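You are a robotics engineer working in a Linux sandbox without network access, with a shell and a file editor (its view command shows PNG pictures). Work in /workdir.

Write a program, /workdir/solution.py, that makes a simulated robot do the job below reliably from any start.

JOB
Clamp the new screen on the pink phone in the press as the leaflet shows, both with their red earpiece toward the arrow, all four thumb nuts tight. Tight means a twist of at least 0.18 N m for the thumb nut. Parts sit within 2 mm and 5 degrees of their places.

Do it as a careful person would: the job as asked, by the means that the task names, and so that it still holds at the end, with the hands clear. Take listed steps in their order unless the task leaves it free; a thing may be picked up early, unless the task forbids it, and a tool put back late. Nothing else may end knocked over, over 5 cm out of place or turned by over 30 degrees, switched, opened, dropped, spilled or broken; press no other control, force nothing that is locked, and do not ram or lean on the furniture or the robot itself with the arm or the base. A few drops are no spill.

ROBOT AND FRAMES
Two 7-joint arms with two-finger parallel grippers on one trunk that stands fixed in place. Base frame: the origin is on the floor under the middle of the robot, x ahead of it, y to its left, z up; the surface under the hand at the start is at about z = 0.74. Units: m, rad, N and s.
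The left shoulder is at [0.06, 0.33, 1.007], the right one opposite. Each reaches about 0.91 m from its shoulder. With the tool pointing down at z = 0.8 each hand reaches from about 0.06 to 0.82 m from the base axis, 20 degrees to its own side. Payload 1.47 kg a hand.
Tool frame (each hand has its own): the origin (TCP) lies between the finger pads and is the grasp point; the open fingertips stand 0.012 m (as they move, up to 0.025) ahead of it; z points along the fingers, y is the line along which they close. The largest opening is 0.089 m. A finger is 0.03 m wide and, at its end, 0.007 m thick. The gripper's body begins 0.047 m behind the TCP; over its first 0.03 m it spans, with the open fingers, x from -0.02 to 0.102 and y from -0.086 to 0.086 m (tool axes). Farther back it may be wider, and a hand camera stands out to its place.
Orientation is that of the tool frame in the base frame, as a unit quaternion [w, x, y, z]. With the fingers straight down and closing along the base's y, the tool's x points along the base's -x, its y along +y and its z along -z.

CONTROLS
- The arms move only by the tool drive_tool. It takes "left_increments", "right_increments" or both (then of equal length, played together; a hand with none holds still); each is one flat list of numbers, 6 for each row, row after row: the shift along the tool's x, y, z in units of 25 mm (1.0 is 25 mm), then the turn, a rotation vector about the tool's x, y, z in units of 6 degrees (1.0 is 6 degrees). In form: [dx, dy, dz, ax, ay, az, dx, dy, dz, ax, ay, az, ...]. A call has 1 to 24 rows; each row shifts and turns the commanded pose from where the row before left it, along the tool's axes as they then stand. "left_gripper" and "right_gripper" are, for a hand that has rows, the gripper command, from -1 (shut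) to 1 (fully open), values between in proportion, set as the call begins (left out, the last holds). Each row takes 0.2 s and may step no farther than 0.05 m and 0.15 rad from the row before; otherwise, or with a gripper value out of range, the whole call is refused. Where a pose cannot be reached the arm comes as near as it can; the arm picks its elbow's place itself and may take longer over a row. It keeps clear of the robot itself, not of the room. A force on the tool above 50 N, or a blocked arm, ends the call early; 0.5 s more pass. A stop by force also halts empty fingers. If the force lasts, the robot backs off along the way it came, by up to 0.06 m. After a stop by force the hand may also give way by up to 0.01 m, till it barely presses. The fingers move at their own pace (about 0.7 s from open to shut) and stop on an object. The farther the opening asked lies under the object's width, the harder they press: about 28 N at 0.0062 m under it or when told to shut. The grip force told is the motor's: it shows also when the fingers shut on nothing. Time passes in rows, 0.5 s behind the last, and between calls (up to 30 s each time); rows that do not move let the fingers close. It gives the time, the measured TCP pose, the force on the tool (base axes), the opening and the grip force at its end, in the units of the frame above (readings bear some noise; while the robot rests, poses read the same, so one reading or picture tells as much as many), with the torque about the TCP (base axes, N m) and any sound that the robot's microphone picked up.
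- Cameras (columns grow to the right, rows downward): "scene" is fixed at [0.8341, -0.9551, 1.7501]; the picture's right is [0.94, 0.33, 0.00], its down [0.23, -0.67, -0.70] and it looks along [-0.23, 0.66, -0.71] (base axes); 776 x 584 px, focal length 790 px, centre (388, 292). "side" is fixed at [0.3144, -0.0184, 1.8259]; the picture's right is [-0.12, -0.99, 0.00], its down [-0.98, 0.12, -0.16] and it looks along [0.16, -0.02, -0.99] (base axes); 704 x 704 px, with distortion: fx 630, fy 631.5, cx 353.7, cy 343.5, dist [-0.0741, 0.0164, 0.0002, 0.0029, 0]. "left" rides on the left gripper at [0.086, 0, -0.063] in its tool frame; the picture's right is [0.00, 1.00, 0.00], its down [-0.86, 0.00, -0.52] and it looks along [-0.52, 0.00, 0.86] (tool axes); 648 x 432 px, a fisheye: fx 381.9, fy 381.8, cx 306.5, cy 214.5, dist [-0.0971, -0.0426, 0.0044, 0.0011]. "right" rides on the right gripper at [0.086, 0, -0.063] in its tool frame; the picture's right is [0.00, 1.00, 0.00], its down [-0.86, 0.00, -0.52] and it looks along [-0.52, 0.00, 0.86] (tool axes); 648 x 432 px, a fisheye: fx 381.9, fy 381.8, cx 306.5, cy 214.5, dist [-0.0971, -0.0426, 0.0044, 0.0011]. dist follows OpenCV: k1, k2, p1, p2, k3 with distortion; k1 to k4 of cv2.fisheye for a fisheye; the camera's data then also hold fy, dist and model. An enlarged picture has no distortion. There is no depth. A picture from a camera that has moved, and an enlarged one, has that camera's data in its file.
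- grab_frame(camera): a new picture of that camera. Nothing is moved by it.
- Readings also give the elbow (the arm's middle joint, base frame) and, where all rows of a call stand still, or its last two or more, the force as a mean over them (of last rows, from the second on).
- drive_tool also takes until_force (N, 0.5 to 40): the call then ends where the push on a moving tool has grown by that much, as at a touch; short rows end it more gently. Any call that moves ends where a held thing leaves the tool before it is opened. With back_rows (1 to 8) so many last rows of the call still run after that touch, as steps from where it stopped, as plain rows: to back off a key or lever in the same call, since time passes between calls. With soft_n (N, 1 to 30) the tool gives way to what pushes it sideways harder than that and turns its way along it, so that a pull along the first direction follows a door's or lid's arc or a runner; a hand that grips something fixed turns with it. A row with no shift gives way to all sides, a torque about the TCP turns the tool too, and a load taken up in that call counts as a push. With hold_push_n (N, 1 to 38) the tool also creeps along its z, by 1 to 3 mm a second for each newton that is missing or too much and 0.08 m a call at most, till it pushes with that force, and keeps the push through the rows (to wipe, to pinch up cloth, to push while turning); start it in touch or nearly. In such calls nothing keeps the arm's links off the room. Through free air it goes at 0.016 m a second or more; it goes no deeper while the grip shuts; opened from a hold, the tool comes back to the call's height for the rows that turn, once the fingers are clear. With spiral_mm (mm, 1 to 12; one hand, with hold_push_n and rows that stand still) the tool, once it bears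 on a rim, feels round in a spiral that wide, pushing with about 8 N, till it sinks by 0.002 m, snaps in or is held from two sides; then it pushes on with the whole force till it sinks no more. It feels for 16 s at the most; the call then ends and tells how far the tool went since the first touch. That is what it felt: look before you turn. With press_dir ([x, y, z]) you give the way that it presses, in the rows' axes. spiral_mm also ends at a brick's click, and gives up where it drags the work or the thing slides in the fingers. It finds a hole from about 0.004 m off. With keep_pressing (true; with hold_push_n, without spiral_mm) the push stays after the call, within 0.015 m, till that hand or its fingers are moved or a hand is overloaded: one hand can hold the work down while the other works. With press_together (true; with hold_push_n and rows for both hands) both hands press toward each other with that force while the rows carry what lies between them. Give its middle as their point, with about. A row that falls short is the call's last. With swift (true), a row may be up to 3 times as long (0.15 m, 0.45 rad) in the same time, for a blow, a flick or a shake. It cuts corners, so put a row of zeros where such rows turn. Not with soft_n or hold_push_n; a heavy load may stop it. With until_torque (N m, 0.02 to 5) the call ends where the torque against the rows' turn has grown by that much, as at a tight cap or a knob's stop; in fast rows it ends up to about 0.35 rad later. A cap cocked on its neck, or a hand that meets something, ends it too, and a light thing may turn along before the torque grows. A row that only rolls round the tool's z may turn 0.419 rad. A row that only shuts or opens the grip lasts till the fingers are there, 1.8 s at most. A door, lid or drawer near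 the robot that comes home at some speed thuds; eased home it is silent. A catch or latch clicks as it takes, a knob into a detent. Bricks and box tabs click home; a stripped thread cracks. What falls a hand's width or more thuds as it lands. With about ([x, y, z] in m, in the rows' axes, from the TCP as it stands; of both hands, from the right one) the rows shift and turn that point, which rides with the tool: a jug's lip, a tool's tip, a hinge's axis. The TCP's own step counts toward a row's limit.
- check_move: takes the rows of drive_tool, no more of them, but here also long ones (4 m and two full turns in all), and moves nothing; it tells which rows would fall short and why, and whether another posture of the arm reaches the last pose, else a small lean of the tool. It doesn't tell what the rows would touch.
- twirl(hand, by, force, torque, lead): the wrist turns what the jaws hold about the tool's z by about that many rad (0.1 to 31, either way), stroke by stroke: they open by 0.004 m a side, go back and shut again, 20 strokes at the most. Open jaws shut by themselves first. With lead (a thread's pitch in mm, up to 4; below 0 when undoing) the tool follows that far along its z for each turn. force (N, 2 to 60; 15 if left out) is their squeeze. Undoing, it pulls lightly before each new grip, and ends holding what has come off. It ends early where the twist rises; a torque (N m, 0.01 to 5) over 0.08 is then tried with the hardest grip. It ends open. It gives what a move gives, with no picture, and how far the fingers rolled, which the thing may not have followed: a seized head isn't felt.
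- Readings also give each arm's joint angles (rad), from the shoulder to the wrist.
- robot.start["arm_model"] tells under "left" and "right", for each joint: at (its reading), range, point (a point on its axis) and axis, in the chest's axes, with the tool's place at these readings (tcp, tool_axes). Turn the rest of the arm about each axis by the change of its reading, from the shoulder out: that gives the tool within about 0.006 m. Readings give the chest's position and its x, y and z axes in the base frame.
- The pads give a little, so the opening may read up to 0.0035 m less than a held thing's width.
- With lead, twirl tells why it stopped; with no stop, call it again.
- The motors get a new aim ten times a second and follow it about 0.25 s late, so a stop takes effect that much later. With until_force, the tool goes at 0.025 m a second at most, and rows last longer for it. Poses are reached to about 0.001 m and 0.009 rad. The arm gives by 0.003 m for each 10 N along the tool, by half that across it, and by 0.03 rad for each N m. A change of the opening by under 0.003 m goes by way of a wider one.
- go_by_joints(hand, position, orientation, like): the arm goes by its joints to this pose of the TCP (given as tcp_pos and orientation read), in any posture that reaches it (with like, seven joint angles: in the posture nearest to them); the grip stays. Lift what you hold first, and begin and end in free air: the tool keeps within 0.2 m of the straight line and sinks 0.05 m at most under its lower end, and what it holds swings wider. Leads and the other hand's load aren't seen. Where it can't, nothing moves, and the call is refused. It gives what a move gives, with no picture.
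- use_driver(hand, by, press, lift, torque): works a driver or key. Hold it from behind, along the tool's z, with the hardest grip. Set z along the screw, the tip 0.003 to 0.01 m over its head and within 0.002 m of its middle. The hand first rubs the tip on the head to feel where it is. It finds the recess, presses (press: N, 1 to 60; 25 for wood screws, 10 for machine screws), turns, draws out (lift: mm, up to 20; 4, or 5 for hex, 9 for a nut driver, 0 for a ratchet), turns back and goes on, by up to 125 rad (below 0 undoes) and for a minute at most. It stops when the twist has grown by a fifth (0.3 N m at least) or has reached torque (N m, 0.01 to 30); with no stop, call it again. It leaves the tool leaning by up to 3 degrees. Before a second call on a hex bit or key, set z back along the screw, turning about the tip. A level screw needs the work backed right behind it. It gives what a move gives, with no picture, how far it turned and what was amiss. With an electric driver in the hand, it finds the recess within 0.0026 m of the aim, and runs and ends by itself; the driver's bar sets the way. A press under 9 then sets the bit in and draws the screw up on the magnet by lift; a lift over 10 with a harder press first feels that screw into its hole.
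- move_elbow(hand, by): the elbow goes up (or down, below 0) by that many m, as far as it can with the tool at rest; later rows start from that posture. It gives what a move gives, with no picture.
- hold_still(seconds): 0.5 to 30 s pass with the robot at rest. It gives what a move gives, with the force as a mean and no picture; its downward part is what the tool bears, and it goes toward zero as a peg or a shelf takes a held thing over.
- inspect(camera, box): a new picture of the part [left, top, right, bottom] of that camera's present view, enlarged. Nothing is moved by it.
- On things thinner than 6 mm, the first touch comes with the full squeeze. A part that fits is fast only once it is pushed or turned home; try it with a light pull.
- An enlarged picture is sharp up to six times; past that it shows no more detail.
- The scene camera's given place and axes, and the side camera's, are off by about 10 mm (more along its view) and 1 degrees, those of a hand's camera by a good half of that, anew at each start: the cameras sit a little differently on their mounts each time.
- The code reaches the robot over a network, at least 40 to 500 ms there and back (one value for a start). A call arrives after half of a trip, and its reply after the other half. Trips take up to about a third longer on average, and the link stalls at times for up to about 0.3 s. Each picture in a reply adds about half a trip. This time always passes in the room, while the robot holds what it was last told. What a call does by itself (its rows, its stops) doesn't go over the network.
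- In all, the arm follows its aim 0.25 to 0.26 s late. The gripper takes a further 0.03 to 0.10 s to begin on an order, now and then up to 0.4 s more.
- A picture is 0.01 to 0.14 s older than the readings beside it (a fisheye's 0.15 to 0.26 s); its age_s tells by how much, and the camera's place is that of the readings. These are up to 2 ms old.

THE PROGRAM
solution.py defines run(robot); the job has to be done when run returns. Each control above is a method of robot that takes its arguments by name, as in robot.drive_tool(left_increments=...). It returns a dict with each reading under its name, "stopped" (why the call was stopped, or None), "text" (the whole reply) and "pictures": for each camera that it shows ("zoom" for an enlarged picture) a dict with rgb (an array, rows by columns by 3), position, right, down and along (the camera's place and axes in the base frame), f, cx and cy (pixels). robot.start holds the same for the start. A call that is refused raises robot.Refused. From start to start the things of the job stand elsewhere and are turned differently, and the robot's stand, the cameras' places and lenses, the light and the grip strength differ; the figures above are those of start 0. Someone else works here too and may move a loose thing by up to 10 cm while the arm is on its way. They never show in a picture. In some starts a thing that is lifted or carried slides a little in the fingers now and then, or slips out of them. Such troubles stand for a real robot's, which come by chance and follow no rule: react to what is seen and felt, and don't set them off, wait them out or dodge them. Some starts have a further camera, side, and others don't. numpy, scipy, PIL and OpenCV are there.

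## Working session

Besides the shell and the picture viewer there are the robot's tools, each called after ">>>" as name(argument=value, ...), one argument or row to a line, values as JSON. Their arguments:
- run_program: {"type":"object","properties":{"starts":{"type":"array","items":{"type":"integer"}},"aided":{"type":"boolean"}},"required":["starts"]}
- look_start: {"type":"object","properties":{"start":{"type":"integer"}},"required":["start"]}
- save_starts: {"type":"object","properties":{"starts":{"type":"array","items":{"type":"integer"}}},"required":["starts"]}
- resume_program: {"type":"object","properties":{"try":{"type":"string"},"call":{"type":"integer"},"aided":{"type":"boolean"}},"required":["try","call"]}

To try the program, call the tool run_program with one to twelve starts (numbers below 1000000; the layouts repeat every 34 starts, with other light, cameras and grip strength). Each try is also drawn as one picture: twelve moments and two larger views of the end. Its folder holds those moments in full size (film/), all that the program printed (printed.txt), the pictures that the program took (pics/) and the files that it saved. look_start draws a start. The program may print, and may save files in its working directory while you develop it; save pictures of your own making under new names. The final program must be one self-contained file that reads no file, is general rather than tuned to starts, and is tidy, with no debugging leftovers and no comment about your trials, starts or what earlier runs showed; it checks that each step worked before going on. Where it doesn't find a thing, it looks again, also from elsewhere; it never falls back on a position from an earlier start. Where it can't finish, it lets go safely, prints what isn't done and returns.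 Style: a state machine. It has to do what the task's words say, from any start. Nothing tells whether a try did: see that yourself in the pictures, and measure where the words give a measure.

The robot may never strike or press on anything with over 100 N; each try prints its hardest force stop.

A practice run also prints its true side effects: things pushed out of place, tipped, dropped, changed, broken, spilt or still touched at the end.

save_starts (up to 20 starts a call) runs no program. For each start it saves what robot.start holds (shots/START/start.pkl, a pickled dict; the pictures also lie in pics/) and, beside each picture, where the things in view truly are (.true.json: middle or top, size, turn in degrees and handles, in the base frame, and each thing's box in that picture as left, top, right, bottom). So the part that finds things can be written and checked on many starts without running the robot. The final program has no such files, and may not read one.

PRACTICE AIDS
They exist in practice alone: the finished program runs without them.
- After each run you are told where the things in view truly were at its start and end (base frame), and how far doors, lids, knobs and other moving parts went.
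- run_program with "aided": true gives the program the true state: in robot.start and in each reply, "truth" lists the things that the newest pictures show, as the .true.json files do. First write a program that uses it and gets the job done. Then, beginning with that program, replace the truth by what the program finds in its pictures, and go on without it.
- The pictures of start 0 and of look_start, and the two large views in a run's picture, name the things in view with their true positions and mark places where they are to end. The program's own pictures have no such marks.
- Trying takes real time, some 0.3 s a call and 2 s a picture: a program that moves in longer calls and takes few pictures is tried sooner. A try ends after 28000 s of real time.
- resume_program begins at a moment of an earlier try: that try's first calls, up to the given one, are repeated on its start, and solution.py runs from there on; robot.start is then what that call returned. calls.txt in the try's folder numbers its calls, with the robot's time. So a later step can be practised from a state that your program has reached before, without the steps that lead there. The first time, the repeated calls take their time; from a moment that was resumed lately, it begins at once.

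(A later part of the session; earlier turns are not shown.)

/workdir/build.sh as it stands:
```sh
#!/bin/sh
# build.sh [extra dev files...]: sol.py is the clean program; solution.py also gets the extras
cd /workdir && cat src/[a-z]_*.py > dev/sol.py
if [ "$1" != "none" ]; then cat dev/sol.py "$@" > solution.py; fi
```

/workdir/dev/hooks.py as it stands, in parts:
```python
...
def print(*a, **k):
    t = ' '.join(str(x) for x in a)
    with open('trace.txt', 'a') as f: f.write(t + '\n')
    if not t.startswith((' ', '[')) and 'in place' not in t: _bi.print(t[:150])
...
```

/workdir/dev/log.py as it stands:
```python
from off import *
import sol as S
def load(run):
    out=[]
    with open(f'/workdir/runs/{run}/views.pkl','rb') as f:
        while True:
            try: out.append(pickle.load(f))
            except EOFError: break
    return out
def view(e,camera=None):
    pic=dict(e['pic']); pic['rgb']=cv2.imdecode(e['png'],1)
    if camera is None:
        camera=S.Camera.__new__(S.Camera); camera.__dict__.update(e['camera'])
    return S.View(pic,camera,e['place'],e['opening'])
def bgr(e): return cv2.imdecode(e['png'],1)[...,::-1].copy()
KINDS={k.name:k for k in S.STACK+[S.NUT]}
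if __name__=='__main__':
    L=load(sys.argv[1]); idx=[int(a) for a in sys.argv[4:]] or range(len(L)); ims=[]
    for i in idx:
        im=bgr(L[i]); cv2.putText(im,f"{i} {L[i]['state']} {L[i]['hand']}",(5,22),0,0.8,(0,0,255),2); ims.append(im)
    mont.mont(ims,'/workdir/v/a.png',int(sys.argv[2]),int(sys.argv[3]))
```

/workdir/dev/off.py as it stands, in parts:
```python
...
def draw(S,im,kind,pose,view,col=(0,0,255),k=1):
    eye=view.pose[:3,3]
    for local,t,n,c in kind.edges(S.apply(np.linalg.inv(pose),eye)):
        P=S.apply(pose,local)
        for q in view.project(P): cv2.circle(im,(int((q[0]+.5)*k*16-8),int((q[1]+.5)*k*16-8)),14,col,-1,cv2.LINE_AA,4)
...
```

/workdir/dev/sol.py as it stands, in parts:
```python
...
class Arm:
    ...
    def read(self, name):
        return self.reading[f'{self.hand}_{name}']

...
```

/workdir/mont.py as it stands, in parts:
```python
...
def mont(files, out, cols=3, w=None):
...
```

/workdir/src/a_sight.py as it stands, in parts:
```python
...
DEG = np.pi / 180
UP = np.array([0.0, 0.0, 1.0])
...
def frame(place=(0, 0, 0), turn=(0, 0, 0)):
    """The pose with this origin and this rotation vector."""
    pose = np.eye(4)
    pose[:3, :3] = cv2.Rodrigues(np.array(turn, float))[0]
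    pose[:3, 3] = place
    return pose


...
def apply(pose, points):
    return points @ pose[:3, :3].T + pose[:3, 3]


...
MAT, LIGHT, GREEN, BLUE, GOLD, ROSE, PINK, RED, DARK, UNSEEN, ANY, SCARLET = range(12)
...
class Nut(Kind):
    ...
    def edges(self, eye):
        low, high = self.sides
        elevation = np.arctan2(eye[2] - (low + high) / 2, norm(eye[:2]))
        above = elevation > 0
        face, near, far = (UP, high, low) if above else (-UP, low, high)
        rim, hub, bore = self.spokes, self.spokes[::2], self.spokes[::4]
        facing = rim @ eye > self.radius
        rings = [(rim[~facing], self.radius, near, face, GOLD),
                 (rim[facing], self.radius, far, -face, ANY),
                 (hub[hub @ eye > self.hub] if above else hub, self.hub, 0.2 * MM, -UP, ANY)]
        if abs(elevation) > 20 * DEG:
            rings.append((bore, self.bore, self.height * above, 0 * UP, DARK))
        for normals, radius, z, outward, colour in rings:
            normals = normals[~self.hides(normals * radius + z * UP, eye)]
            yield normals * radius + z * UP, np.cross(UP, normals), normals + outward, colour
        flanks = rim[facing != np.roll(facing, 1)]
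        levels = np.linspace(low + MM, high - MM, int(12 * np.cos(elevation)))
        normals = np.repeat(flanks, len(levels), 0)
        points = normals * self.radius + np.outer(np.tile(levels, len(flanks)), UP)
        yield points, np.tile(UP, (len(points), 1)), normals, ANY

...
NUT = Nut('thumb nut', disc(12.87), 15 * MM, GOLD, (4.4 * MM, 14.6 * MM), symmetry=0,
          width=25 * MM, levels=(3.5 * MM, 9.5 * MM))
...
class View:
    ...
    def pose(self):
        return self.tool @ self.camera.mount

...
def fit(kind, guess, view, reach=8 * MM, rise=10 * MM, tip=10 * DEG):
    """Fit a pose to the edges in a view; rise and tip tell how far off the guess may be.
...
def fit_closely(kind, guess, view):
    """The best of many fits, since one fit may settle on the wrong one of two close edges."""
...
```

```bash
cd /workdir/runs && sed -n '268,364p' 013_start16/trace.txt | cut -c1-200 | grep -v RECOVER | head -60; echo; grep -n "left the fingers" 013_start11/trace.txt; sed -n '/thumb nut has left/,+75p' 013_start11/trace.txt | cut -c1-230
```

```text
[c435 831s/981s] NEXT_PART thumb nut right
[c435 831s/981s] FIND thumb nut right
   found [ 729.46 -416.85  736.65] y2.1 t2.2
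[c435 831s/981s] APPROACH thumb nut right
   measure #102 [ 739.69 -408.84  749.27] y-140.2 t69.6 share 0.61 err [-0.36 -0.44 -0.11] truth y110.0 t90 
APPROACH: the thumb nut is no longer there
[c447 854s/1010s] FIND thumb nut right
   found [ 730.22 -413.62  741.71] y-5.2 t2.6
[c447 854s/1010s] APPROACH thumb nut right
   measure #106 [ 735.3  -410.19  742.77] y-17.5 t32.4 share 0.64 err [-1.88 -0.64 -2.9 ] truth y110.0 t90 
   measure #108 [ 741.76 -409.42  751.01] y-69.0 t89.9 share 0.74 err [ 0.73 -0.05 -1.01] truth y110.0 t90 
APPROACH: the thumb nut lies where no grasp fits
[c461 898s/1042s] FIND thumb nut right
   found [ 732.46 -412.09  737.71] y-5.7 t5.5
[c461 898s/1042s] APPROACH thumb nut right
   measure #111 [ 736.98 -412.45  743.32] y-123.8 t33.2 share 0.66 err [-1.09 -0.99 -2.41] truth y110.0 t90 
APPROACH: the thumb nut is no longer there
[c473 927s/1067s] FIND thumb nut right
   found [ 733.22 -413.07  737.19] y-1.7 t5.0
[c473 928s/1067s] APPROACH thumb nut right
   measure #115 [ 735.55 -409.7   742.64] y-17.5 t34.8 share 0.66 err [-1.83 -0.33 -3.2 ] truth y110.0 t90 
APPROACH: the thumb nut is no longer there
[c485 952s/1092s] FIND thumb nut right
   found [ 731.17 -412.69  740.15] y-5.1 t2.0
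[c485 952s/1092s] APPROACH thumb nut right
   measure #119 [ 735.04 -409.32  742.44] y-172.6 t34.0 share 0.63 err [-2.02 -0.2  -3.35] truth y110.0 t90 
APPROACH: the thumb nut is no longer there
[c497 977s/1118s] FIND thumb nut right
   found [ 732.35 -411.61  736.58] y-5.9 t4.4
[c497 978s/1118s] APPROACH thumb nut right
   measure #123 [ 737.85 -413.65  742.85] y-1.1 t38.0 share 0.66 err [-0.77 -1.59 -3.25] truth y110.0 t90 
   measure #125 [ 742.18 -409.72  748.87] y-78.7 t89.8 share 0.59 err [ 1.14 -0.31 -3.11] truth y110.0 t90 
APPROACH: the thumb nut lies where no grasp fits
[c511 1010s/1151s] FIND thumb nut right
   found [ 732.36 -413.71  738.51] y-4.4 t3.6
[c511 1010s/1151s] APPROACH thumb nut right
   measure #128 [ 735.04 -410.15  741.43] y2.5 t32.5 share 0.65 err [-2.14 -0.62 -4.24] truth y110.0 t90 
APPROACH: the thumb nut is no longer there
[c523 1032s/1176s] FIND thumb nut right
   found [ 730.6  -413.01  740.83] y-6.5 t2.5
[c523 1032s/1176s] APPROACH thumb nut right
   measure #132 [ 736.26 -409.09  743.06] y-19.6 t38.9 share 0.66 err [-1.37 -0.09 -3.11] truth y110.0 t90 
   measure #134 [ 742.55 -408.87  746.04] y129.9 t89.5 share 0.57 err [ 1.51  0.54 -5.9 ] truth y110.0 t90 
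APPROACH: the thumb nut lies where no grasp fits
[c537 1062s/1209s] FIND thumb nut right
   found [ 729.5  -413.92  744.65] y-5.4 t3.9
[c537 1062s/1209s] APPROACH thumb nut right
   measure #137 [ 736.48 -409.22  744.06] y-30.8 t39.2 share 0.67 err [-1.24 -0.16 -2.13] truth y110.0 t90 
   measure #139 [ 733.15 -412.    717.36] y-0.7 t63.5 share 0.60 err [  5.72   1.34 -31.29] truth y110.0 t90 
APPROACH: the thumb nut lies where no grasp fits
[c551 1092s/1241s] FIND thumb nut right
   found [ 731.05 -411.43  739.97] y-5.5 t6.2
[c551 1093s/1241s] APPROACH thumb nut right
   measure #142 [ 736.69 -408.74  744.1 ] y-33.6 t41.5 share 0.70 err [-1.03 -0.03 -2.28] truth y110.0 t90 
   measure #144 [ 741.38 -409.91  752.21] y-158.3 t88.1 share 0.88 err [ 0.36 -0.52  0.46] truth y110.0 t90 
APPROACH: the thumb nut lies where no grasp fits
[c565 1121s/1274s] FIND thumb nut right
   found [ 730.6  -412.14  741.67] y-4.0 t6.9
[c565 1122s/1274s] APPROACH thumb nut right
   measure #147 [ 737.59 -409.13  746.13] y163.5 t54.4 share 0.61 err [-1.31 -0.76 -1.51] truth y110.0 t90 

42:SEAT: the pink phone has left the fingers
211:SEAT: the thumb nut has left the fingers
SEAT: the thumb nut has left the fingers
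[c333 664s/700s] RECOVER thumb nut right
[c337 667s/704s] FIND thumb nut right
   found [482.68  53.86 733.61] y4.2 t0.4
[c337 667s/704s] APPROACH thumb nut right
   measure #82 [483.78  54.47 736.66] y5.2 t3.0 share 0.72 err [ 0.16  0.4  -2.85] truth y111.0 t180 
   grasp left [483.78  54.47 765.61] y-30.0 t0.0 in part [ 0.    0.   28.95] y-30.0 t0.0 stretch 0.430
[c343 682s/718s] GRASP thumb nut left
   settle 2 calls [-0.07 -0.27 -0.51] [ 1.41 -2.45  3.55] 
   measure #83 [471.33  60.9  722.02] y-5.4 t15.5 share 0.76 err [-14.43   7.87 -17.75] truth y111.0 t180 
GRASP: the thumb nut has been moved
[c348 687s/728s] RECOVER thumb nut left
[c352 690s/732s] FIND thumb nut left
   found [485.11  54.25 734.96] y-3.2 t7.5
[c352 690s/732s] APPROACH thumb nut left
   measure #86 [484.34  54.28 736.62] y4.3 t0.9 share 0.75 err [ 0.45  0.26 -2.88] truth y111.0 t180 
   grasp right [484.34  54.28 765.61] y-10.0 t0.0 in part [ 0.    0.   28.99] y-10.0 t0.0 stretch 0.497
[c358 702s/746s] GRASP thumb nut right
   settle 1 calls [-0.39  0.5  -0.61] [4.33 3.64 2.27] 
   measure #87 [483.53  54.21 735.89] y5.0 t2.2 share 0.76 err [-0.18  0.22 -3.61] truth y111.0 t180 
   settle 3 calls [ 0.32 -0.13  0.79] [-3.99  0.35  2.27] 
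   tool [485.1  54.9 790.2] y-9.9 t0.3 w 0.0253 j [0.578, 0.578, 0.18, 1.787, -0.136, 0.796, 0.997]
[c367 710s/760s] CARRY thumb nut right
   measure #88 [484.16  54.75 758.99] y1.5 t2.7 share 0.73 err [-0.49 -0.31 -4.52] truth y111.0 t180 hold [-1.01  0.1  31.12] y-11.4 t2.4
[c369 719s/761s] SEAT thumb nut right
   measure #89 [587.16 146.29 804.06] y61.0 t0.4 share 0.77 err [ 0.16  0.35 -4.44] truth y169.0 t177 hold [-0.31  0.07 30.55] y-12.8 t2.8
   settle 3 calls [-0.2  -0.14  0.33] [ 3.77 -0.36 -4.86] 
   measure #90 [585.91 146.82 793.08] y59.4 t0.7 share 0.77 err [-0.16 -0.11 -3.42] truth y167.0 t177 hold [-0.06  0.15 30.35] y-12.4 t2.6
   lower gap -1.6 [585.97 147.3  788.39] y59.3 t0.8 F [0.3, 0.0, 0.1]
   tool [584.8 146.5 818.7] y46.9 t2.8 w 0.0253 j [0.579, 1.025, 0.314, 0.953, -0.295, 1.154, 0.037]
[c378 733s/776s] START_NUT thumb nut right
      call 379 drive_tool {'hold_push_n': 5} [] [0.5848, 0.1463, 0.8164] F [-0.6, 0.6, 0.1] T [0.01, -0.02, 0.01] w 0.0253
      call 380 drive_tool {'hold_push_n': 4} [] [0.5854, 0.1467, 0.8101] F [-1.9, -2.1, 3.3] T [-0.07, 0.17, 0.0] w 0.024
      call 381 drive_tool {'until_force': 3} ['TOUCH'] [0.5853, 0.1466, 0.8097] F [0.3, -0.5, 1.0] T [-0.01, -0.02, 0.01] w 0.024
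[c381 737s/779s] RUN_DOWN thumb nut right
      call 382 twirl {'by': 0.5, 'torque': 0.06} ['fingers rolled: 0.506', 'strokes: 1'] [0.5855, 0.1461, 0.8089] F [-0.2, 0.3, 1.1] T [-0.02, -0.03, 0.01] w 0.0379
   tool [582.5 144.3 867.8] y-21.7 t2.8 w 0.0336 j [0.684, 0.942, 0.106, 0.93, -0.094, 1.225, 1.154]
[c384 747s/786s] CHECK thumb nut right
   measure #91 [586.3  146.78 780.38] y3.9 t2.5 share 0.74 err [-0.37 -0.22 -3.13] truth y91.0 t180 
the thumb nut is in place
   miss [ 0.25 -0.41 -9.65] y-56.1 t2.5
[c386 752s/788s] NEXT_PART thumb nut right
[c386 752s/788s] FIND thumb nut right
   found [ 439.32 -120.73  747.55] y4.4 t6.5
[c386 752s/788s] APPROACH thumb nut right
   measure #93 [ 430.75 -129.97  740.3 ] y3.8 t2.1 share 0.86 err [-0.01 -0.1   0.79] truth y-67.0 t0 
   grasp left [ 430.75 -129.97  768.88] y-50.0 t0.0 in part [ 0.    0.   28.58] y-50.0 t0.0 stretch 0.515
[c393 762s/806s] GRASP thumb nut left
   settle 2 calls [0.17 0.21 0.52] [-2.66 -0.97 -2.76] 
   measure #94 [ 431.44 -130.57  740.55] y-4.8 t0.2 share 0.93 err [ 0.45 -0.55  1.05] truth y-67.0 t0 
   settle 1 calls [-0.4   0.12  0.22] [-2.66 -0.97 -2.76] 
   tool [ 430.4 -130.3  793.7] y-50.2 t0.2 w 0.0241 j [0.642, 0.634, 0.295, 1.705, -0.237, 0.836, 0.168]
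[c401 769s/818s] CARRY thumb nut left
   measure #95 [ 429.73 -129.45  764.32] y0.4 t0.5 share 0.81 err [-0.23  0.5  -0.18] truth y-73.0 t0 hold [-1.15  0.06 29.28] y-50.6 t0.5
[c403 772s/820s] SEAT thumb nut left
   measure #96 [672.76 146.35 802.36] y30.2 t0.6 share 0.80 err [ 0.83 -0.64  0.86] truth y-43.0 t0 hold [ 0.08  0.05 28.24] y-50.8 t0.8
   settle 4 calls [ 0.06 -0.38 -0.26] [-1.54  3.63 -0.66] 
   measure #97 [673.73 146.29 792.38] y28.7 t0.1 share 0.81 err [-0.26 -0.7   0.88] truth y-43.0 t1 hold [ 0.4   0.06 28.62] y-49.6 t0.4
      call 413 drive_tool {'until_force': 4} ['TOUCH'] [0.6739, 0.1468, 0.819] F [0.2, 0.4, 0.5] T [0.02, 0.02, 0.02] w 0.0241
   lower gap 0.4 [674.55 146.61 790.39] y28.8 t0.1 F [0.2, 0.4, 0.5]
   tool [673.9 146.8 819. ] y-20.9 t0.6 w 0.0241 j [0.215, 0.731, 0.105, 1.429, -0.089, 0.976, -0.024]
[c413 785s/833s] START_NUT thumb nut left
      call 414 drive_tool {'hold_push_n': 5} [] [0.6739, 0.1468, 0.819] F [-1.5, 1.3, 2.3] T [0.0, 0.08, -0.04] w 0.0241
      call 415 drive_tool {'hold_push_n': 4} [] [0.6739, 0.1468, 0.8188] F [-2.2, 0.4, 3.7] T [0.01, 0.07, 0.0] w 0.0241
      call 416 drive_tool {'until_force': 3} ['TOUCH'] [0.6739, 0.1468, 0.8188] F [-0.9, -0.8, 0.0] T [-0.01, 0.02, 0.02] w 0.0241
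[c416 788s/837s] RUN_DOWN thumb nut left
      call 417 twirl {'by': 31.0, 'torque': 0.06} ['fingers rolled: 17.977', 'strokes: 7'] [0.6738, 0.1473, 0.8167] F [0.0, -0.4, 0.3] T [0.0, 0.01, 0.01] w 0.0374
      call 418 twirl {'by': 15.323882128052102, 'torque': 0.06} ['fingers rolled: 15.324', 'strokes: 6'] [0.6736, 0.1472, 0.815] F [-0.1, 0.3, 0.0] T [-0.01, -0.02, -0.01] w 0.0374
   tool [672.4 148.1 873.9] y-169.4 t1.2 w 0.0348 j [-0.129, 0.738, 0.593, 1.379, -0.408, 1.136, -2.449]
[c420 869s/964s] CHECK thumb nut left
   measure #98 [673.86 147.02 784.72] y31.1 t0.3 share 0.94 err [-0.17  0.02  0.22] truth y168.0 t0 
the thumb nut is in place
   miss [ 0.18  0.23 -5.31] y1.1 t0.3
[c422 872s/965s] NEXT_PART thumb nut left
[c422 872s/965s] FIND thumb nut left
   found [ 582.65 -307.65  743.29] y0.0 t2.6
```

```bash
cd /workdir && ./build.sh none && cat > dev/t_nut3.py <<'E'
from log import *
from itertools import product
MM=1e-3;DEG=np.pi/180
D=pickle.load(open('nuts.pkl','rb'))
sel=[o for o in D if o['run'].endswith('16') and o['t']['tilt']>60]
ims=[]
o=[o for o in sel if o['e']['n']==144][0]; v=view(o['e']); mid=np.array(o['t']['centre'])
def at(mid,tilt,yaw): return S.frame(mid,(0,0,yaw*DEG))@S.frame(turn=(0,tilt*DEG,0))@S.frame((0,0,-S.NUT.height/2))
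p,s=max((S.fit(S.NUT,at(mid,90,y),v,3*MM) for y in range(0,360,20)),key=lambda r:r[1]); yaw=np.degrees(np.arctan2(p[1,2],p[0,2])); print(yaw,s,mid)
for o in sel:
    v=view(o['e']); g=at(np.array(o['t']['centre']),90,yaw)
    p,s=S.fit(S.NUT,g,v,1.5*MM,1*MM,2*DEG); q,s2=S.fit_closely(S.NUT,g,v)
    print(o['e']['n'],f'{s:.2f} {s2:.2f}',(S.apply(q,np.array([0,0,.0075]))-o['t']['centre'])*1000, np.degrees(np.arccos(q[2,2])))
    if o['e']['n'] in (102,106,125,139,144,108):
        im=bgr(o['e']); draw(S,im,S.NUT,p,v); ims.append(im)
mont.mont(ims,'/workdir/v/a.png',3,500)
E
cd dev && python3 t_nut3.py
```

```text
-159.55668542189613 0.9305758303424496 [ 0.73 -0.41  0.75]
102 0.73 0.74 [-0.86 -0.17 -1.14] 89.22760567040841
106 0.80 0.83 [-0.02 -0.49 -0.07] 90.02399507856182
108 0.79 0.82 [ 0.86 -0.27 -2.18] 90.1870935364908
111 0.80 0.82 [-0.14 -0.68 -1.09] 90.97114350302826
115 0.81 0.81 [-0.05 -0.35 -0.32] 90.18477661218411
119 0.80 0.80 [ 0.13 -0.25 -0.  ] 89.9808344817244
123 0.82 0.84 [ 0.06 -0.92 -1.52] 90.25816491716088
125 0.77 0.77 [ 0.97 -0.29 -2.85] 90.4215069149003
128 0.78 0.81 [ 0.32 -0.47 -0.05] 90.0249904713996
132 0.80 0.83 [ 0.71 -0.47  0.66] 89.92876315235316
134 0.73 0.73 [ 1.23  0.42 -4.69] 90.18562195513528
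137 0.81 0.82 [-0.04 -0.48 -0.34] 90.22681414129184
139 0.65 0.68 [ 1.5   0.3  -4.59] 90.50578355633668
142 0.84 0.86 [ 0.45 -0.44  0.27] 90.11096070965674
144 0.89 0.94 [ 0.53 -0.43 -0.57] 88.23508193295304
147 0.88 0.90 [ 0.3  -0.77  0.39] 90.54830385812468
149 0.86 0.88 [ 0.54 -0.5   0.33] 89.39299934375445
152 0.82 0.83 [-0.38 -0.49 -1.1 ] 90.6021434046718
```

View /workdir/v/a.png

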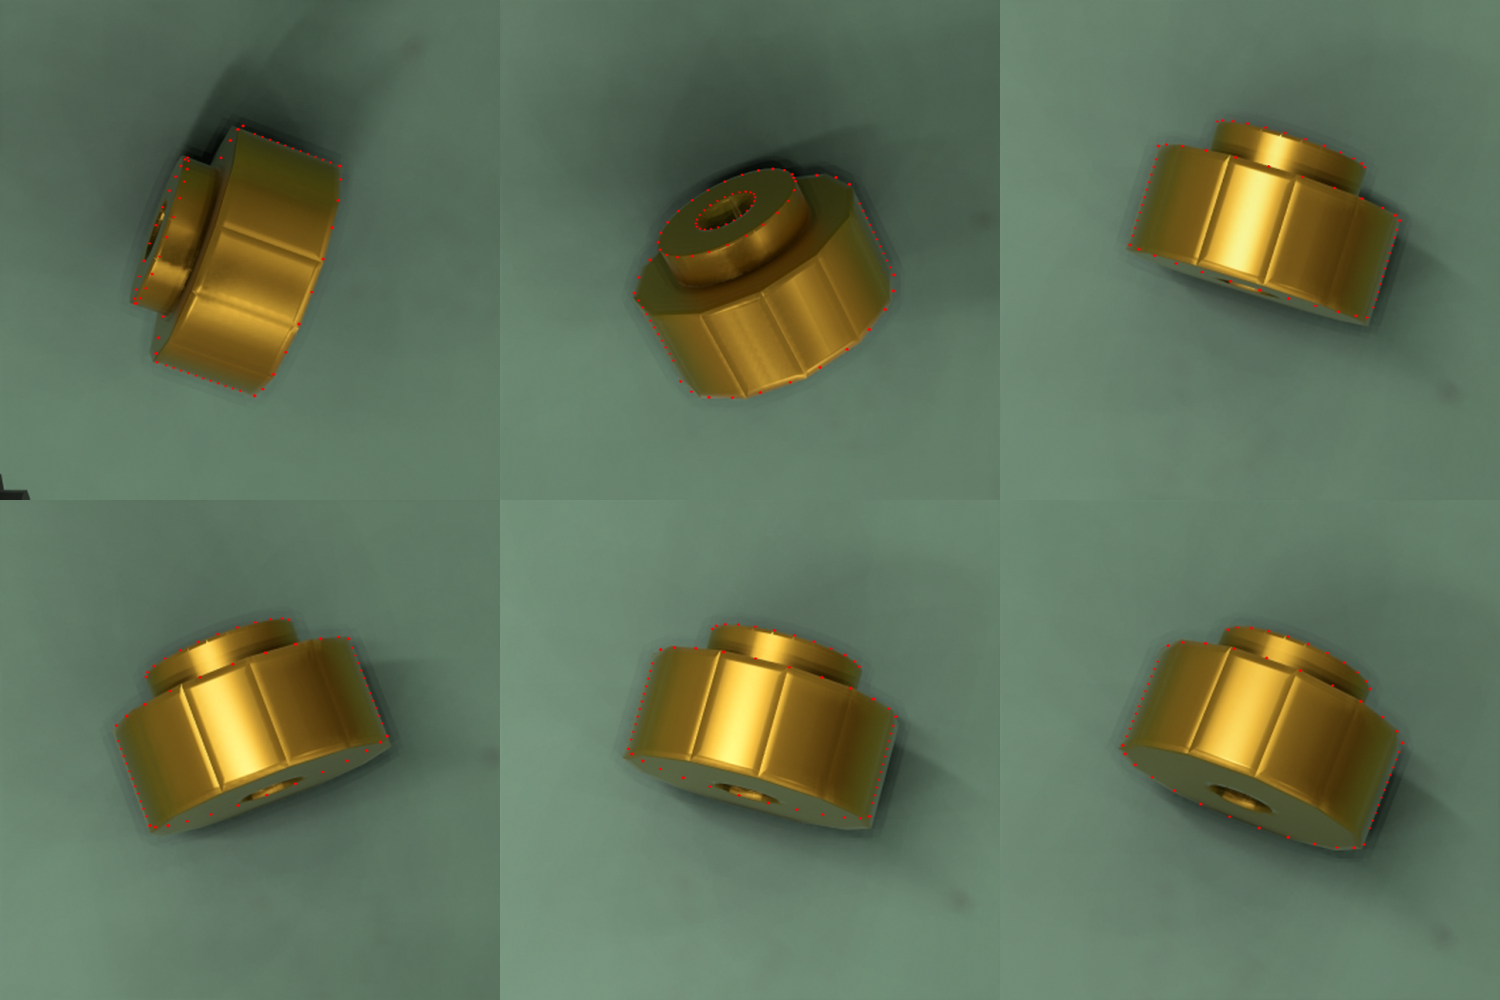

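```bash
cd /workdir && python3 - <<'E'
import re
p='src/a_sight.py'; s=open(p).read()
old=s[s.index("        rings = [(rim[~facing]"):s.index("        for normals, radius, z, outward, colour in rings:")]
new='''        rings = [(rim[facing], self.radius, far, -face, ANY),
                 (hub[hub @ eye > self.hub] if above else hub, self.hub, 0.2 * MM, -UP, ANY)]
        if abs(elevation) > 20 * DEG:
            rings.append((bore, self.bore, self.height * above, 0 * UP, DARK))
        if abs(elevation) > 30 * DEG:
            rings.append((rim[~facing], self.radius, near, face, GOLD))
        else:   # seen edge-on, the face mirrors the mat
            rings.append((rim[facing], self.radius, near, 2 * face, ANY))
'''
s=s.replace(old,new); open(p,'w').write(s)
E
./build.sh none; cd dev && python3 t_nut3.py
```

```text
-160.3628743115047 0.8588746954341423 [ 0.73 -0.41  0.75]
102 0.83 0.87 [ 1.73 -3.1   4.93] 88.79107166715555
106 0.79 0.79 [-0.33 -0.52 -0.93] 90.15273908301658
108 0.84 0.91 [-0.83 -1.69 11.23] 87.4776909384848
111 0.80 0.81 [-0.2  -0.65 -1.29] 90.72966599798006
115 0.78 0.80 [-0.   -0.37 -0.37] 90.02495350988082
119 0.77 0.79 [-0.27 -0.22 -1.07] 90.06130956233156
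123 0.79 0.80 [ 0.31 -0.76 -1.11] 90.60307194712409
125 0.87 0.90 [-2.44 -1.17 12.7 ] 86.7436673050222
128 0.78 0.79 [ 0.15 -0.47 -0.59] 90.13470607935484
132 0.79 0.80 [ 0.17 -0.39 -0.83] 89.97395132019679
134 0.78 0.88 [-2.29 -2.09 13.19] 86.74399017159726
137 0.80 0.81 [ 0.33 -0.52  0.49] 89.91801738828369
139 0.76 0.88 [-1.65 -2.89 11.64] 86.90346290229658
142 0.81 0.81 [ 0.31 -0.37 -0.21] 89.96063046670946
144 0.81 0.89 [-2.1  -3.07 11.37] 87.5076902220534
147 0.84 0.85 [ 0.58 -0.82  0.74] 89.42809592723391
149 0.78 0.82 [ 1.41 -0.22 -0.79] 93.62121081382868
152 0.81 0.83 [-0.39 -0.49 -1.12] 90.5630067275511
```

```bash
cd /workdir && python3 - <<'E'
p='src/a_sight.py'; s=open(p).read()
old=s[s.index("        rings = [(rim[facing]"):s.index("        for normals, radius, z, outward, colour in rings:")]
new='''        rings = [(rim[~facing], self.radius, near, face, GOLD),
                 (rim[facing], self.radius, far, -face, ANY),
                 (hub[hub @ eye > self.hub] if above else hub, self.hub, 0.2 * MM, -UP, ANY)]
        if abs(elevation) > 20 * DEG:
            rings.append((bore, self.bore, self.height * above, 0 * UP, DARK))
'''
s=s.replace(old,new); open(p,'w').write(s)
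E
./build.sh none; cat > dev/t_nut4.py <<'E'
from log import *
from itertools import product
MM=1e-3;DEG=np.pi/180
D=pickle.load(open('nuts.pkl','rb')); rng=np.random.default_rng(int(sys.argv[1]))
def at(mid,tilt,yaw): return S.frame(mid,(0,0,yaw*DEG))@S.frame(turn=(0,tilt*DEG,0))@S.frame((0,0,-S.NUT.height/2))
def starts(middle):
    for tilt,yaw in [*product((8,172),range(0,360,90)),*product((40,140),range(0,360,45)),*product((70,90,110),range(0,360,30))]:
        yield at(middle,tilt,yaw)
sel=[o for o in D if o['t']['tilt']>60]+[o for o in D if 20<o['t']['tilt']<=60][::4]
sel=sel[int(sys.argv[1])::2]
tl=lambda p: np.degrees(np.arccos(np.clip(p[2,2],-1,1)))
for o in sel:
    e,t=o['e'],o['t']; v=view(e); t0=time.time()
    ray=v.pose[:3,3]-t['centre']; ray/=np.linalg.norm(ray)
    mid=np.array(t['centre'])+rng.normal(0,1.5*MM,3)+ray*rng.uniform(-8,5)*MM
    R=sorted((S.fit(S.NUT,g,v,7*MM,tip=20*DEG) for g in starts(mid)),key=lambda r:-r[1])
    t1=time.time(); C=[]
    for p,s in R:
        if len(C)<3 and all(p[:3,2]@q[:3,2]<np.cos(15*DEG) for q,_ in C): C.append((p,s))
    C=sorted((S.fit_closely(S.NUT,p,v) for p,_ in C),key=lambda r:-r[1]); p,sh=C[0]
    print(o['run'][4:],e['n'],e['state'][:5],'true',t['tilt'],[f'{tl(p):.0f}:{s:.2f}' for p,s in C],'err',(S.apply(p,np.array([0,0,.0075]))-t['centre'])*1000,f'{t1-t0:.1f}s {time.time()-t1:.1f}s','BAD' if abs(tl(p)-t['tilt'])>8 else '')
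E
cd dev && (python3 t_nut4.py 0 > /tmp/a0.txt & python3 t_nut4.py 1 > /tmp/a1.txt; wait); cat /tmp/a0.txt /tmp/a1.txt
```

```text
start11 82 appro true 180 ['53:0.72', '61:0.69', '21:0.65'] err [ 0.99  1.44 -0.33] 5.9s 3.3s BAD
start11 86 appro true 180 ['18:0.68', '51:0.68', '52:0.68'] err [-11.72   4.78 -21.19] 6.1s 2.7s BAD
start11 88 carry true 180 ['179:0.88', '2:0.75', '16:0.67'] err [-0.24 -0.36 -0.31] 3.8s 1.5s 
start11 90 seat true 177 ['178:0.90', '0:0.81', '84:0.69'] err [1.03 1.33 2.62] 3.7s 1.5s 
start16 102 appro true 90 ['88:0.75', '72:0.75', '113:0.67'] err [-0.69 -0.22 -0.55] 4.1s 2.1s 
start16 108 appro true 90 ['90:0.81', '87:0.79', '87:0.77'] err [ 0.54 -0.35 -0.6 ] 4.0s 1.7s 
start16 115 appro true 90 ['90:0.81', '90:0.80', '36:0.67'] err [ 0.28 -0.37  0.48] 4.7s 2.6s 
start16 123 appro true 90 ['91:0.83', '37:0.71', '143:0.66'] err [ 0.47 -0.46 -0.22] 4.7s 2.6s 
start16 128 appro true 90 ['90:0.81', '90:0.81', '33:0.71'] err [ 0.32 -0.48 -0.05] 5.0s 2.4s 
start16 134 appro true 90 ['108:0.76', '90:0.74', '90:0.61'] err [ 0.47 -0.6   2.66] 5.6s 1.5s BAD
start16 139 appro true 90 ['113:0.80', '91:0.71', '82:0.69'] err [ 1.03 -0.32 -1.47] 5.6s 2.8s BAD
start16 144 appro true 90 ['89:0.92', '114:0.80', '108:0.58'] err [ 0.33 -0.57  0.45] 6.4s 3.3s 
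start16 149 appro true 90 ['89:0.88', '156:0.59', '138:0.58'] err [ 0.55 -0.49  0.31] 6.4s 3.5s 
start1 69 appro true 33 ['31:0.95', '76:0.64', '149:0.61'] err [ 0.87 -0.05 -1.52] 6.4s 3.0s 
start1 84 carry true 33 ['33:0.92', '57:0.67', '147:0.65'] err [-0.28 -0.15 -1.18] 5.7s 1.8s 
start6 70 appro true 37 ['37:0.91', '144:0.68', '73:0.63'] err [-0.44 -0.21 -0.19] 5.0s 2.6s 
start8 107 appro true 28 ['28:0.96', '29:0.95', '28:0.95'] err [ 0.18  0.97 -2.15] 6.3s 2.2s 
start11 83 grasp true 180 ['180:0.90', '16:0.74', '77:0.66'] err [-0.46  0.6   0.01] 5.6s 3.4s 
start11 87 grasp true 180 ['180:0.91', '16:0.72', '55:0.60'] err [-0.21  0.23  0.42] 5.5s 1.8s 
start11 89 seat true 177 ['178:0.88', '1:0.79', '83:0.71'] err [-0.01  0.16 -0.45] 4.6s 1.9s 
start11 91 check true 180 ['180:0.91', '40:0.69', '21:0.65'] err [-1.12  0.13 -0.45] 4.0s 1.9s 
start16 106 appro true 90 ['90:0.83', '90:0.83', '33:0.70'] err [-0.01 -0.48 -0.06] 4.4s 2.5s 
start16 111 appro true 90 ['91:0.82', '33:0.71', '146:0.65'] err [-0.13 -0.67 -1.06] 4.5s 1.9s 
start16 119 appro true 90 ['90:0.81', '90:0.80', '34:0.69'] err [ 0.06 -0.3  -0.17] 4.5s 1.7s 
start16 125 appro true 90 ['109:0.80', '90:0.77', '100:0.65'] err [ 1.01 -0.22 -1.63] 4.1s 1.8s BAD
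start16 132 appro true 90 ['90:0.83', '90:0.82', '39:0.69'] err [ 0.68 -0.46  0.58] 5.0s 1.8s 
start16 137 appro true 90 ['90:0.84', '90:0.83', '40:0.68'] err [ 0.49 -0.53  0.98] 4.2s 2.4s 
start16 142 appro true 90 ['91:0.85', '90:0.85', '41:0.72'] err [ 0.81 -0.56  1.06] 5.4s 2.4s 
start16 147 appro true 90 ['91:0.90', '110:0.67', '54:0.66'] err [ 0.01 -0.55 -0.31] 5.9s 2.8s 
start16 152 appro true 90 ['91:0.84', '30:0.70', '83:0.66'] err [-0.36 -0.49 -1.09] 4.6s 2.3s 
start1 77 appro true 33 ['32:0.94', '71:0.64', '26:0.62'] err [-0.09  0.41 -0.66] 5.4s 1.6s 
start11 106 appro true 41 ['43:0.92', '20:0.66', '71:0.65'] err [-0.12  0.32 -0.49] 5.2s 2.0s 
start6 99 appro true 43 ['41:0.96', '43:0.95', '30:0.92'] err [ 0.81  0.7  -2.85] 4.9s 2.2s 
```

```bash
cd /workdir/dev && cat > t_nut5.py <<'E'
from log import *
from itertools import product
MM=1e-3;DEG=np.pi/180
D=pickle.load(open('nuts.pkl','rb')); rng=np.random.default_rng(0)
sel=[o for o in D if o['t']['tilt']>160]
def at(mid,tilt,yaw): return S.frame(mid,(0,0,yaw*DEG))@S.frame(turn=(0,tilt*DEG,0))@S.frame((0,0,-S.NUT.height/2))
ims=[]
for o in sel[:3]:
    v=view(o['e']); mid=np.array(o['t']['centre'])
    p,s=S.fit(S.NUT,at(mid,180,0),v,1.5*MM,1*MM,2*DEG)
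    im=bgr(o['e']); draw(S,im,S.NUT,p,v); ims.append(im)
    out=[]
    for k in range(12):
        g=at(mid+rng.normal(0,1.5*MM,3),180,0)
        out.append([S.fit(S.NUT,g,v,r*MM,10*MM,t*DEG)[1] for r,t in ((7,20),(7,2),(3,20),(3,2))]+[S.fit_closely(S.NUT,g,v)[1]])
    print(o['e']['n'],s); print(np.array(out).T)
mont.mont(ims,'/workdir/v/a.png',3,500)
E
python3 t_nut5.py
```

```text
82 0.8760642116276589
[[0.49 0.52 0.88 0.51 0.49 0.49 0.49 0.91 0.79 0.49 0.49 0.53]
 [0.88 0.88 0.89 0.9  0.87 0.88 0.85 0.87 0.89 0.87 0.89 0.87]
 [0.92 0.89 0.89 0.92 0.89 0.88 0.9  0.92 0.89 0.89 0.88 0.9 ]
 [0.89 0.89 0.89 0.89 0.88 0.88 0.88 0.9  0.88 0.88 0.88 0.89]
 [0.93 0.93 0.95 0.93 0.91 0.94 0.93 0.94 0.9  0.93 0.94 0.93]]
83 0.8696645564409601
[[0.84 0.86 0.88 0.84 0.88 0.84 0.85 0.85 0.84 0.84 0.88 0.88]
 [0.84 0.86 0.88 0.88 0.88 0.84 0.84 0.85 0.86 0.85 0.89 0.86]
 [0.87 0.87 0.89 0.9  0.88 0.83 0.85 0.89 0.87 0.88 0.9  0.86]
 [0.86 0.89 0.9  0.9  0.89 0.87 0.87 0.86 0.87 0.87 0.85 0.86]
 [0.91 0.87 0.9  0.89 0.89 0.91 0.9  0.9  0.89 0.9  0.89 0.9 ]]
86 0.867796638815302
[[0.51 0.52 0.49 0.51 0.58 0.51 0.5  0.5  0.51 0.51 0.52 0.52]
 [0.9  0.89 0.89 0.88 0.88 0.88 0.89 0.88 0.87 0.88 0.9  0.88]
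 [0.89 0.87 0.87 0.89 0.5  0.89 0.87 0.87 0.87 0.5  0.89 0.87]
 [0.89 0.87 0.89 0.88 0.87 0.9  0.87 0.89 0.89 0.89 0.89 0.89]
 [0.89 0.9  0.91 0.89 0.92 0.91 0.89 0.91 0.9  0.89 0.89 0.91]]
```

View /workdir/v/a.png

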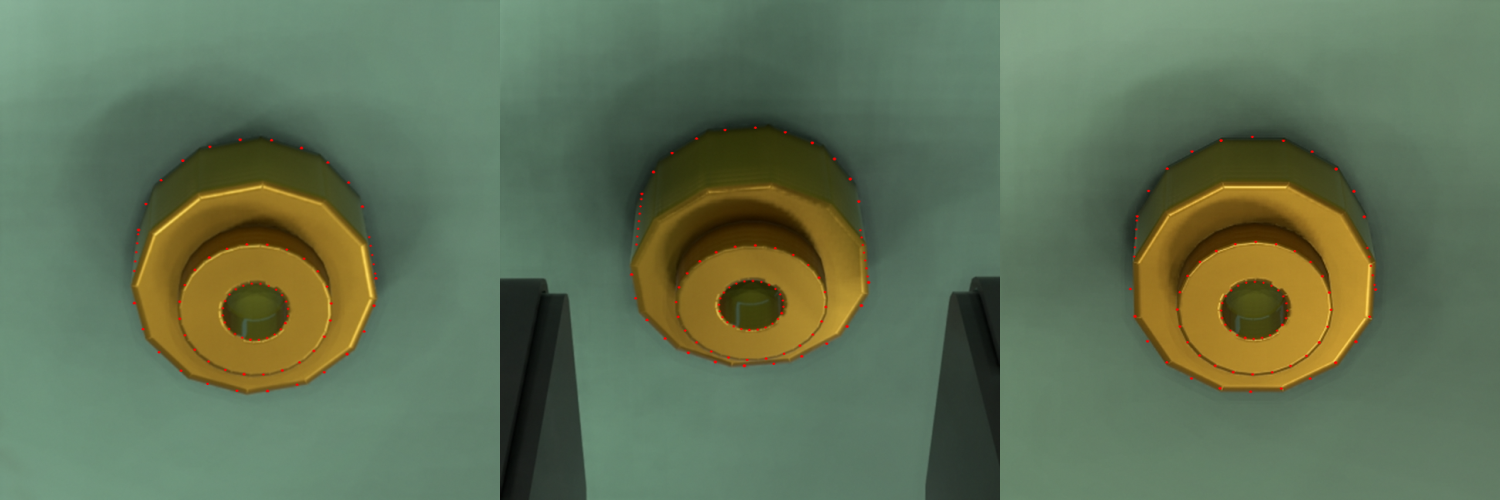

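```bash
cd /workdir/dev && python3 - <<'E'
s=open('t_nut4.py').read()
s=s.replace("[*product((8,172),range(0,360,90)),*product((40,140),range(0,360,45)),*product((70,90,110),range(0,360,30))]","[(0,0),(180,0),*product((90,),range(0,360,20)),*product((30,60,120,150),range(0,360,45))]")
s=s.replace("7*MM,tip=20*DEG","5*MM,tip=3*DEG")
s=s.replace("key=lambda r:-r[1]); p,sh","key=lambda r:-r[1]-0.1*(abs((tl(r[0])+45)%90-45)<4)); p,sh").replace("key=lambda r:-r[1])\n    t1","key=lambda r:-r[1]-0.1*(abs((tl(r[0])+45)%90-45)<4))\n    t1")
s=s.replace("if 20<o['t']['tilt']<=60][::4]","if 8<o['t']['tilt']<=60 and o['e']['state']=='approach']")
open('t_nut4.py','w').write(s)
E
(python3 t_nut4.py 0 > /tmp/a0.txt & python3 t_nut4.py 1 > /tmp/a1.txt; wait); cat /tmp/a0.txt /tmp/a1.txt
```

```text
start11 82 appro true 180 ['180:0.93', '34:0.60', '89:0.49'] err [0.73 0.06 2.25] 3.4s 2.5s 
start11 86 appro true 180 ['179:0.92', '61:0.70', '54:0.68'] err [-0.25  0.54 -0.2 ] 4.0s 2.7s 
start11 88 carry true 180 ['179:0.87', '90:0.66', '90:0.62'] err [-0.22 -0.35 -0.28] 3.6s 2.3s 
start11 90 seat true 177 ['178:0.89', '1:0.81', '83:0.71'] err [1.16 1.49 2.81] 3.1s 1.9s 
start16 102 appro true 90 ['88:0.74', '96:0.62', '76:0.54'] err [-0.66 -0.29 -0.33] 3.7s 2.7s 
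start16 108 appro true 90 ['90:0.82', '87:0.79', '87:0.77'] err [ 0.9  -0.26 -2.24] 3.6s 1.7s 
start16 115 appro true 90 ['90:0.81', '88:0.61', '35:0.68'] err [ 0.27 -0.38  0.47] 4.3s 2.2s 
start16 123 appro true 90 ['90:0.83', '37:0.72', '143:0.65'] err [ 0.07 -0.86 -1.43] 4.9s 4.1s 
start16 128 appro true 90 ['90:0.82', '33:0.72', '85:0.66'] err [ 0.29 -0.48 -0.12] 4.6s 3.4s 
start16 134 appro true 90 ['90:0.74', '91:0.63', '83:0.70'] err [ 1.14  0.19 -3.87] 4.5s 2.4s 
start16 139 appro true 90 ['90:0.69', '90:0.61', '82:0.70'] err [ 1.45  0.11 -3.97] 4.5s 1.9s 
start16 144 appro true 90 ['88:0.93', '94:0.58', '98:0.51'] err [ 0.43 -0.51 -0.05] 4.5s 1.9s 
start16 149 appro true 90 ['89:0.89', '89:0.88', '89:0.88'] err [ 0.52 -0.52  0.36] 4.1s 2.8s 
start1 69 appro true 33 ['31:0.95', '31:0.95', '32:0.95'] err [ 0.87 -0.05 -1.51] 3.5s 2.0s 
start1 73 appro true 33 ['32:0.95', '71:0.63', '70:0.62'] err [-0.24  0.48 -0.55] 4.3s 1.5s 
start1 77 appro true 33 ['32:0.94', '34:0.66', '75:0.59'] err [ 0.07  0.4  -0.82] 3.2s 1.8s 
start1 82 appro true 33 ['31:0.96', '32:0.95', '23:0.61'] err [-0.91  0.6  -1.51] 3.2s 1.9s 
start11 102 appro true 41 ['44:0.92', '42:0.89', '92:0.59'] err [-0.09  0.57 -0.58] 3.4s 1.5s 
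start11 106 appro true 41 ['43:0.90', '64:0.64', '98:0.59'] err [-0.08  0.   -0.32] 3.4s 2.0s 
start6 70 appro true 37 ['37:0.91', '144:0.68', '19:0.55'] err [-0.45 -0.25 -0.1 ] 4.6s 3.4s 
start6 99 appro true 43 ['37:0.92', '43:0.90', '2:0.69'] err [ 1.9   1.39 -5.11] 3.5s 1.5s 
start8 107 appro true 28 ['27:0.97', '28:0.97', '23:0.88'] err [-0.01  0.89 -2.26] 3.9s 2.8s 
start11 83 grasp true 180 ['180:0.89', '80:0.65', '95:0.60'] err [-0.22  0.47  0.31] 5.0s 1.8s 
start11 87 grasp true 180 ['180:0.90', '2:0.80', '93:0.56'] err [-0.12  0.22  0.56] 4.1s 2.0s 
start11 89 seat true 177 ['178:0.89', '0:0.79', '95:0.69'] err [0.66 1.04 0.66] 3.1s 2.0s 
start11 91 check true 180 ['180:0.91', '20:0.66', '73:0.63'] err [-1.14  0.14 -0.48] 3.2s 2.2s 
start16 106 appro true 90 ['90:0.83', '33:0.71', '103:0.48'] err [-0.03 -0.49 -0.07] 3.4s 1.8s 
start16 111 appro true 90 ['91:0.81', '33:0.71', '81:0.58'] err [-0.12 -0.67 -1.04] 3.8s 1.8s 
start16 119 appro true 90 ['89:0.63', '35:0.68', '92:0.51'] err [-4.04 -1.66 -0.53] 3.4s 2.0s 
start16 125 appro true 90 ['90:0.79', '89:0.60', '96:0.64'] err [ 0.96 -0.32 -2.67] 3.5s 1.4s 
start16 132 appro true 90 ['91:0.83', '90:0.83', '39:0.69'] err [ 0.24 -0.38 -0.5 ] 3.5s 2.4s 
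start16 137 appro true 90 ['90:0.82', '89:0.67', '88:0.65'] err [ 0.15 -0.56  0.15] 3.9s 2.5s 
start16 142 appro true 90 ['90:0.85', '89:0.66', '89:0.60'] err [ 0.02 -0.3  -0.79] 4.0s 2.4s 
start16 147 appro true 90 ['91:0.90', '88:0.72', '55:0.74'] err [ 0.31 -0.77  0.42] 4.1s 2.3s 
start16 152 appro true 90 ['91:0.84', '30:0.70', '86:0.50'] err [-0.4  -0.49 -1.13] 4.6s 2.3s 
start1 71 appro true 33 ['31:0.96', '31:0.96', '36:0.65'] err [-0.82  0.71 -1.47] 4.0s 2.4s 
start1 75 appro true 33 ['31:0.97', '30:0.90', '28:0.63'] err [-0.94  0.72 -1.2 ] 4.3s 2.5s 
start1 80 appro true 33 ['31:0.94', '32:0.94', '25:0.61'] err [ 0.01  0.66 -0.22] 4.4s 1.9s 
start11 100 appro true 41 ['41:0.92', '139:0.66', '96:0.45'] err [ 0.1  -0.48 -0.27] 3.7s 1.6s 
start11 104 appro true 41 ['40:0.97', '40:0.97', '56:0.63'] err [-0.2  -0.49 -2.01] 3.1s 1.9s 
start6 68 appro true 37 ['37:0.96', '33:0.63', '6:0.62'] err [-0.71 -0.19 -2.12] 3.2s 1.5s 
start6 97 appro true 43 ['44:0.91', '86:0.62', '7:0.59'] err [-0.95  0.36 -1.6 ] 3.3s 1.9s 
start6 101 appro true 43 ['42:0.97', '40:0.64', '6:0.61'] err [-0.02 -0.43 -2.25] 3.9s 2.2s 
start8 109 appro true 28 ['28:0.95', '28:0.93', '61:0.63'] err [ 0.35 -0.31  0.07] 3.4s 2.1s 
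```

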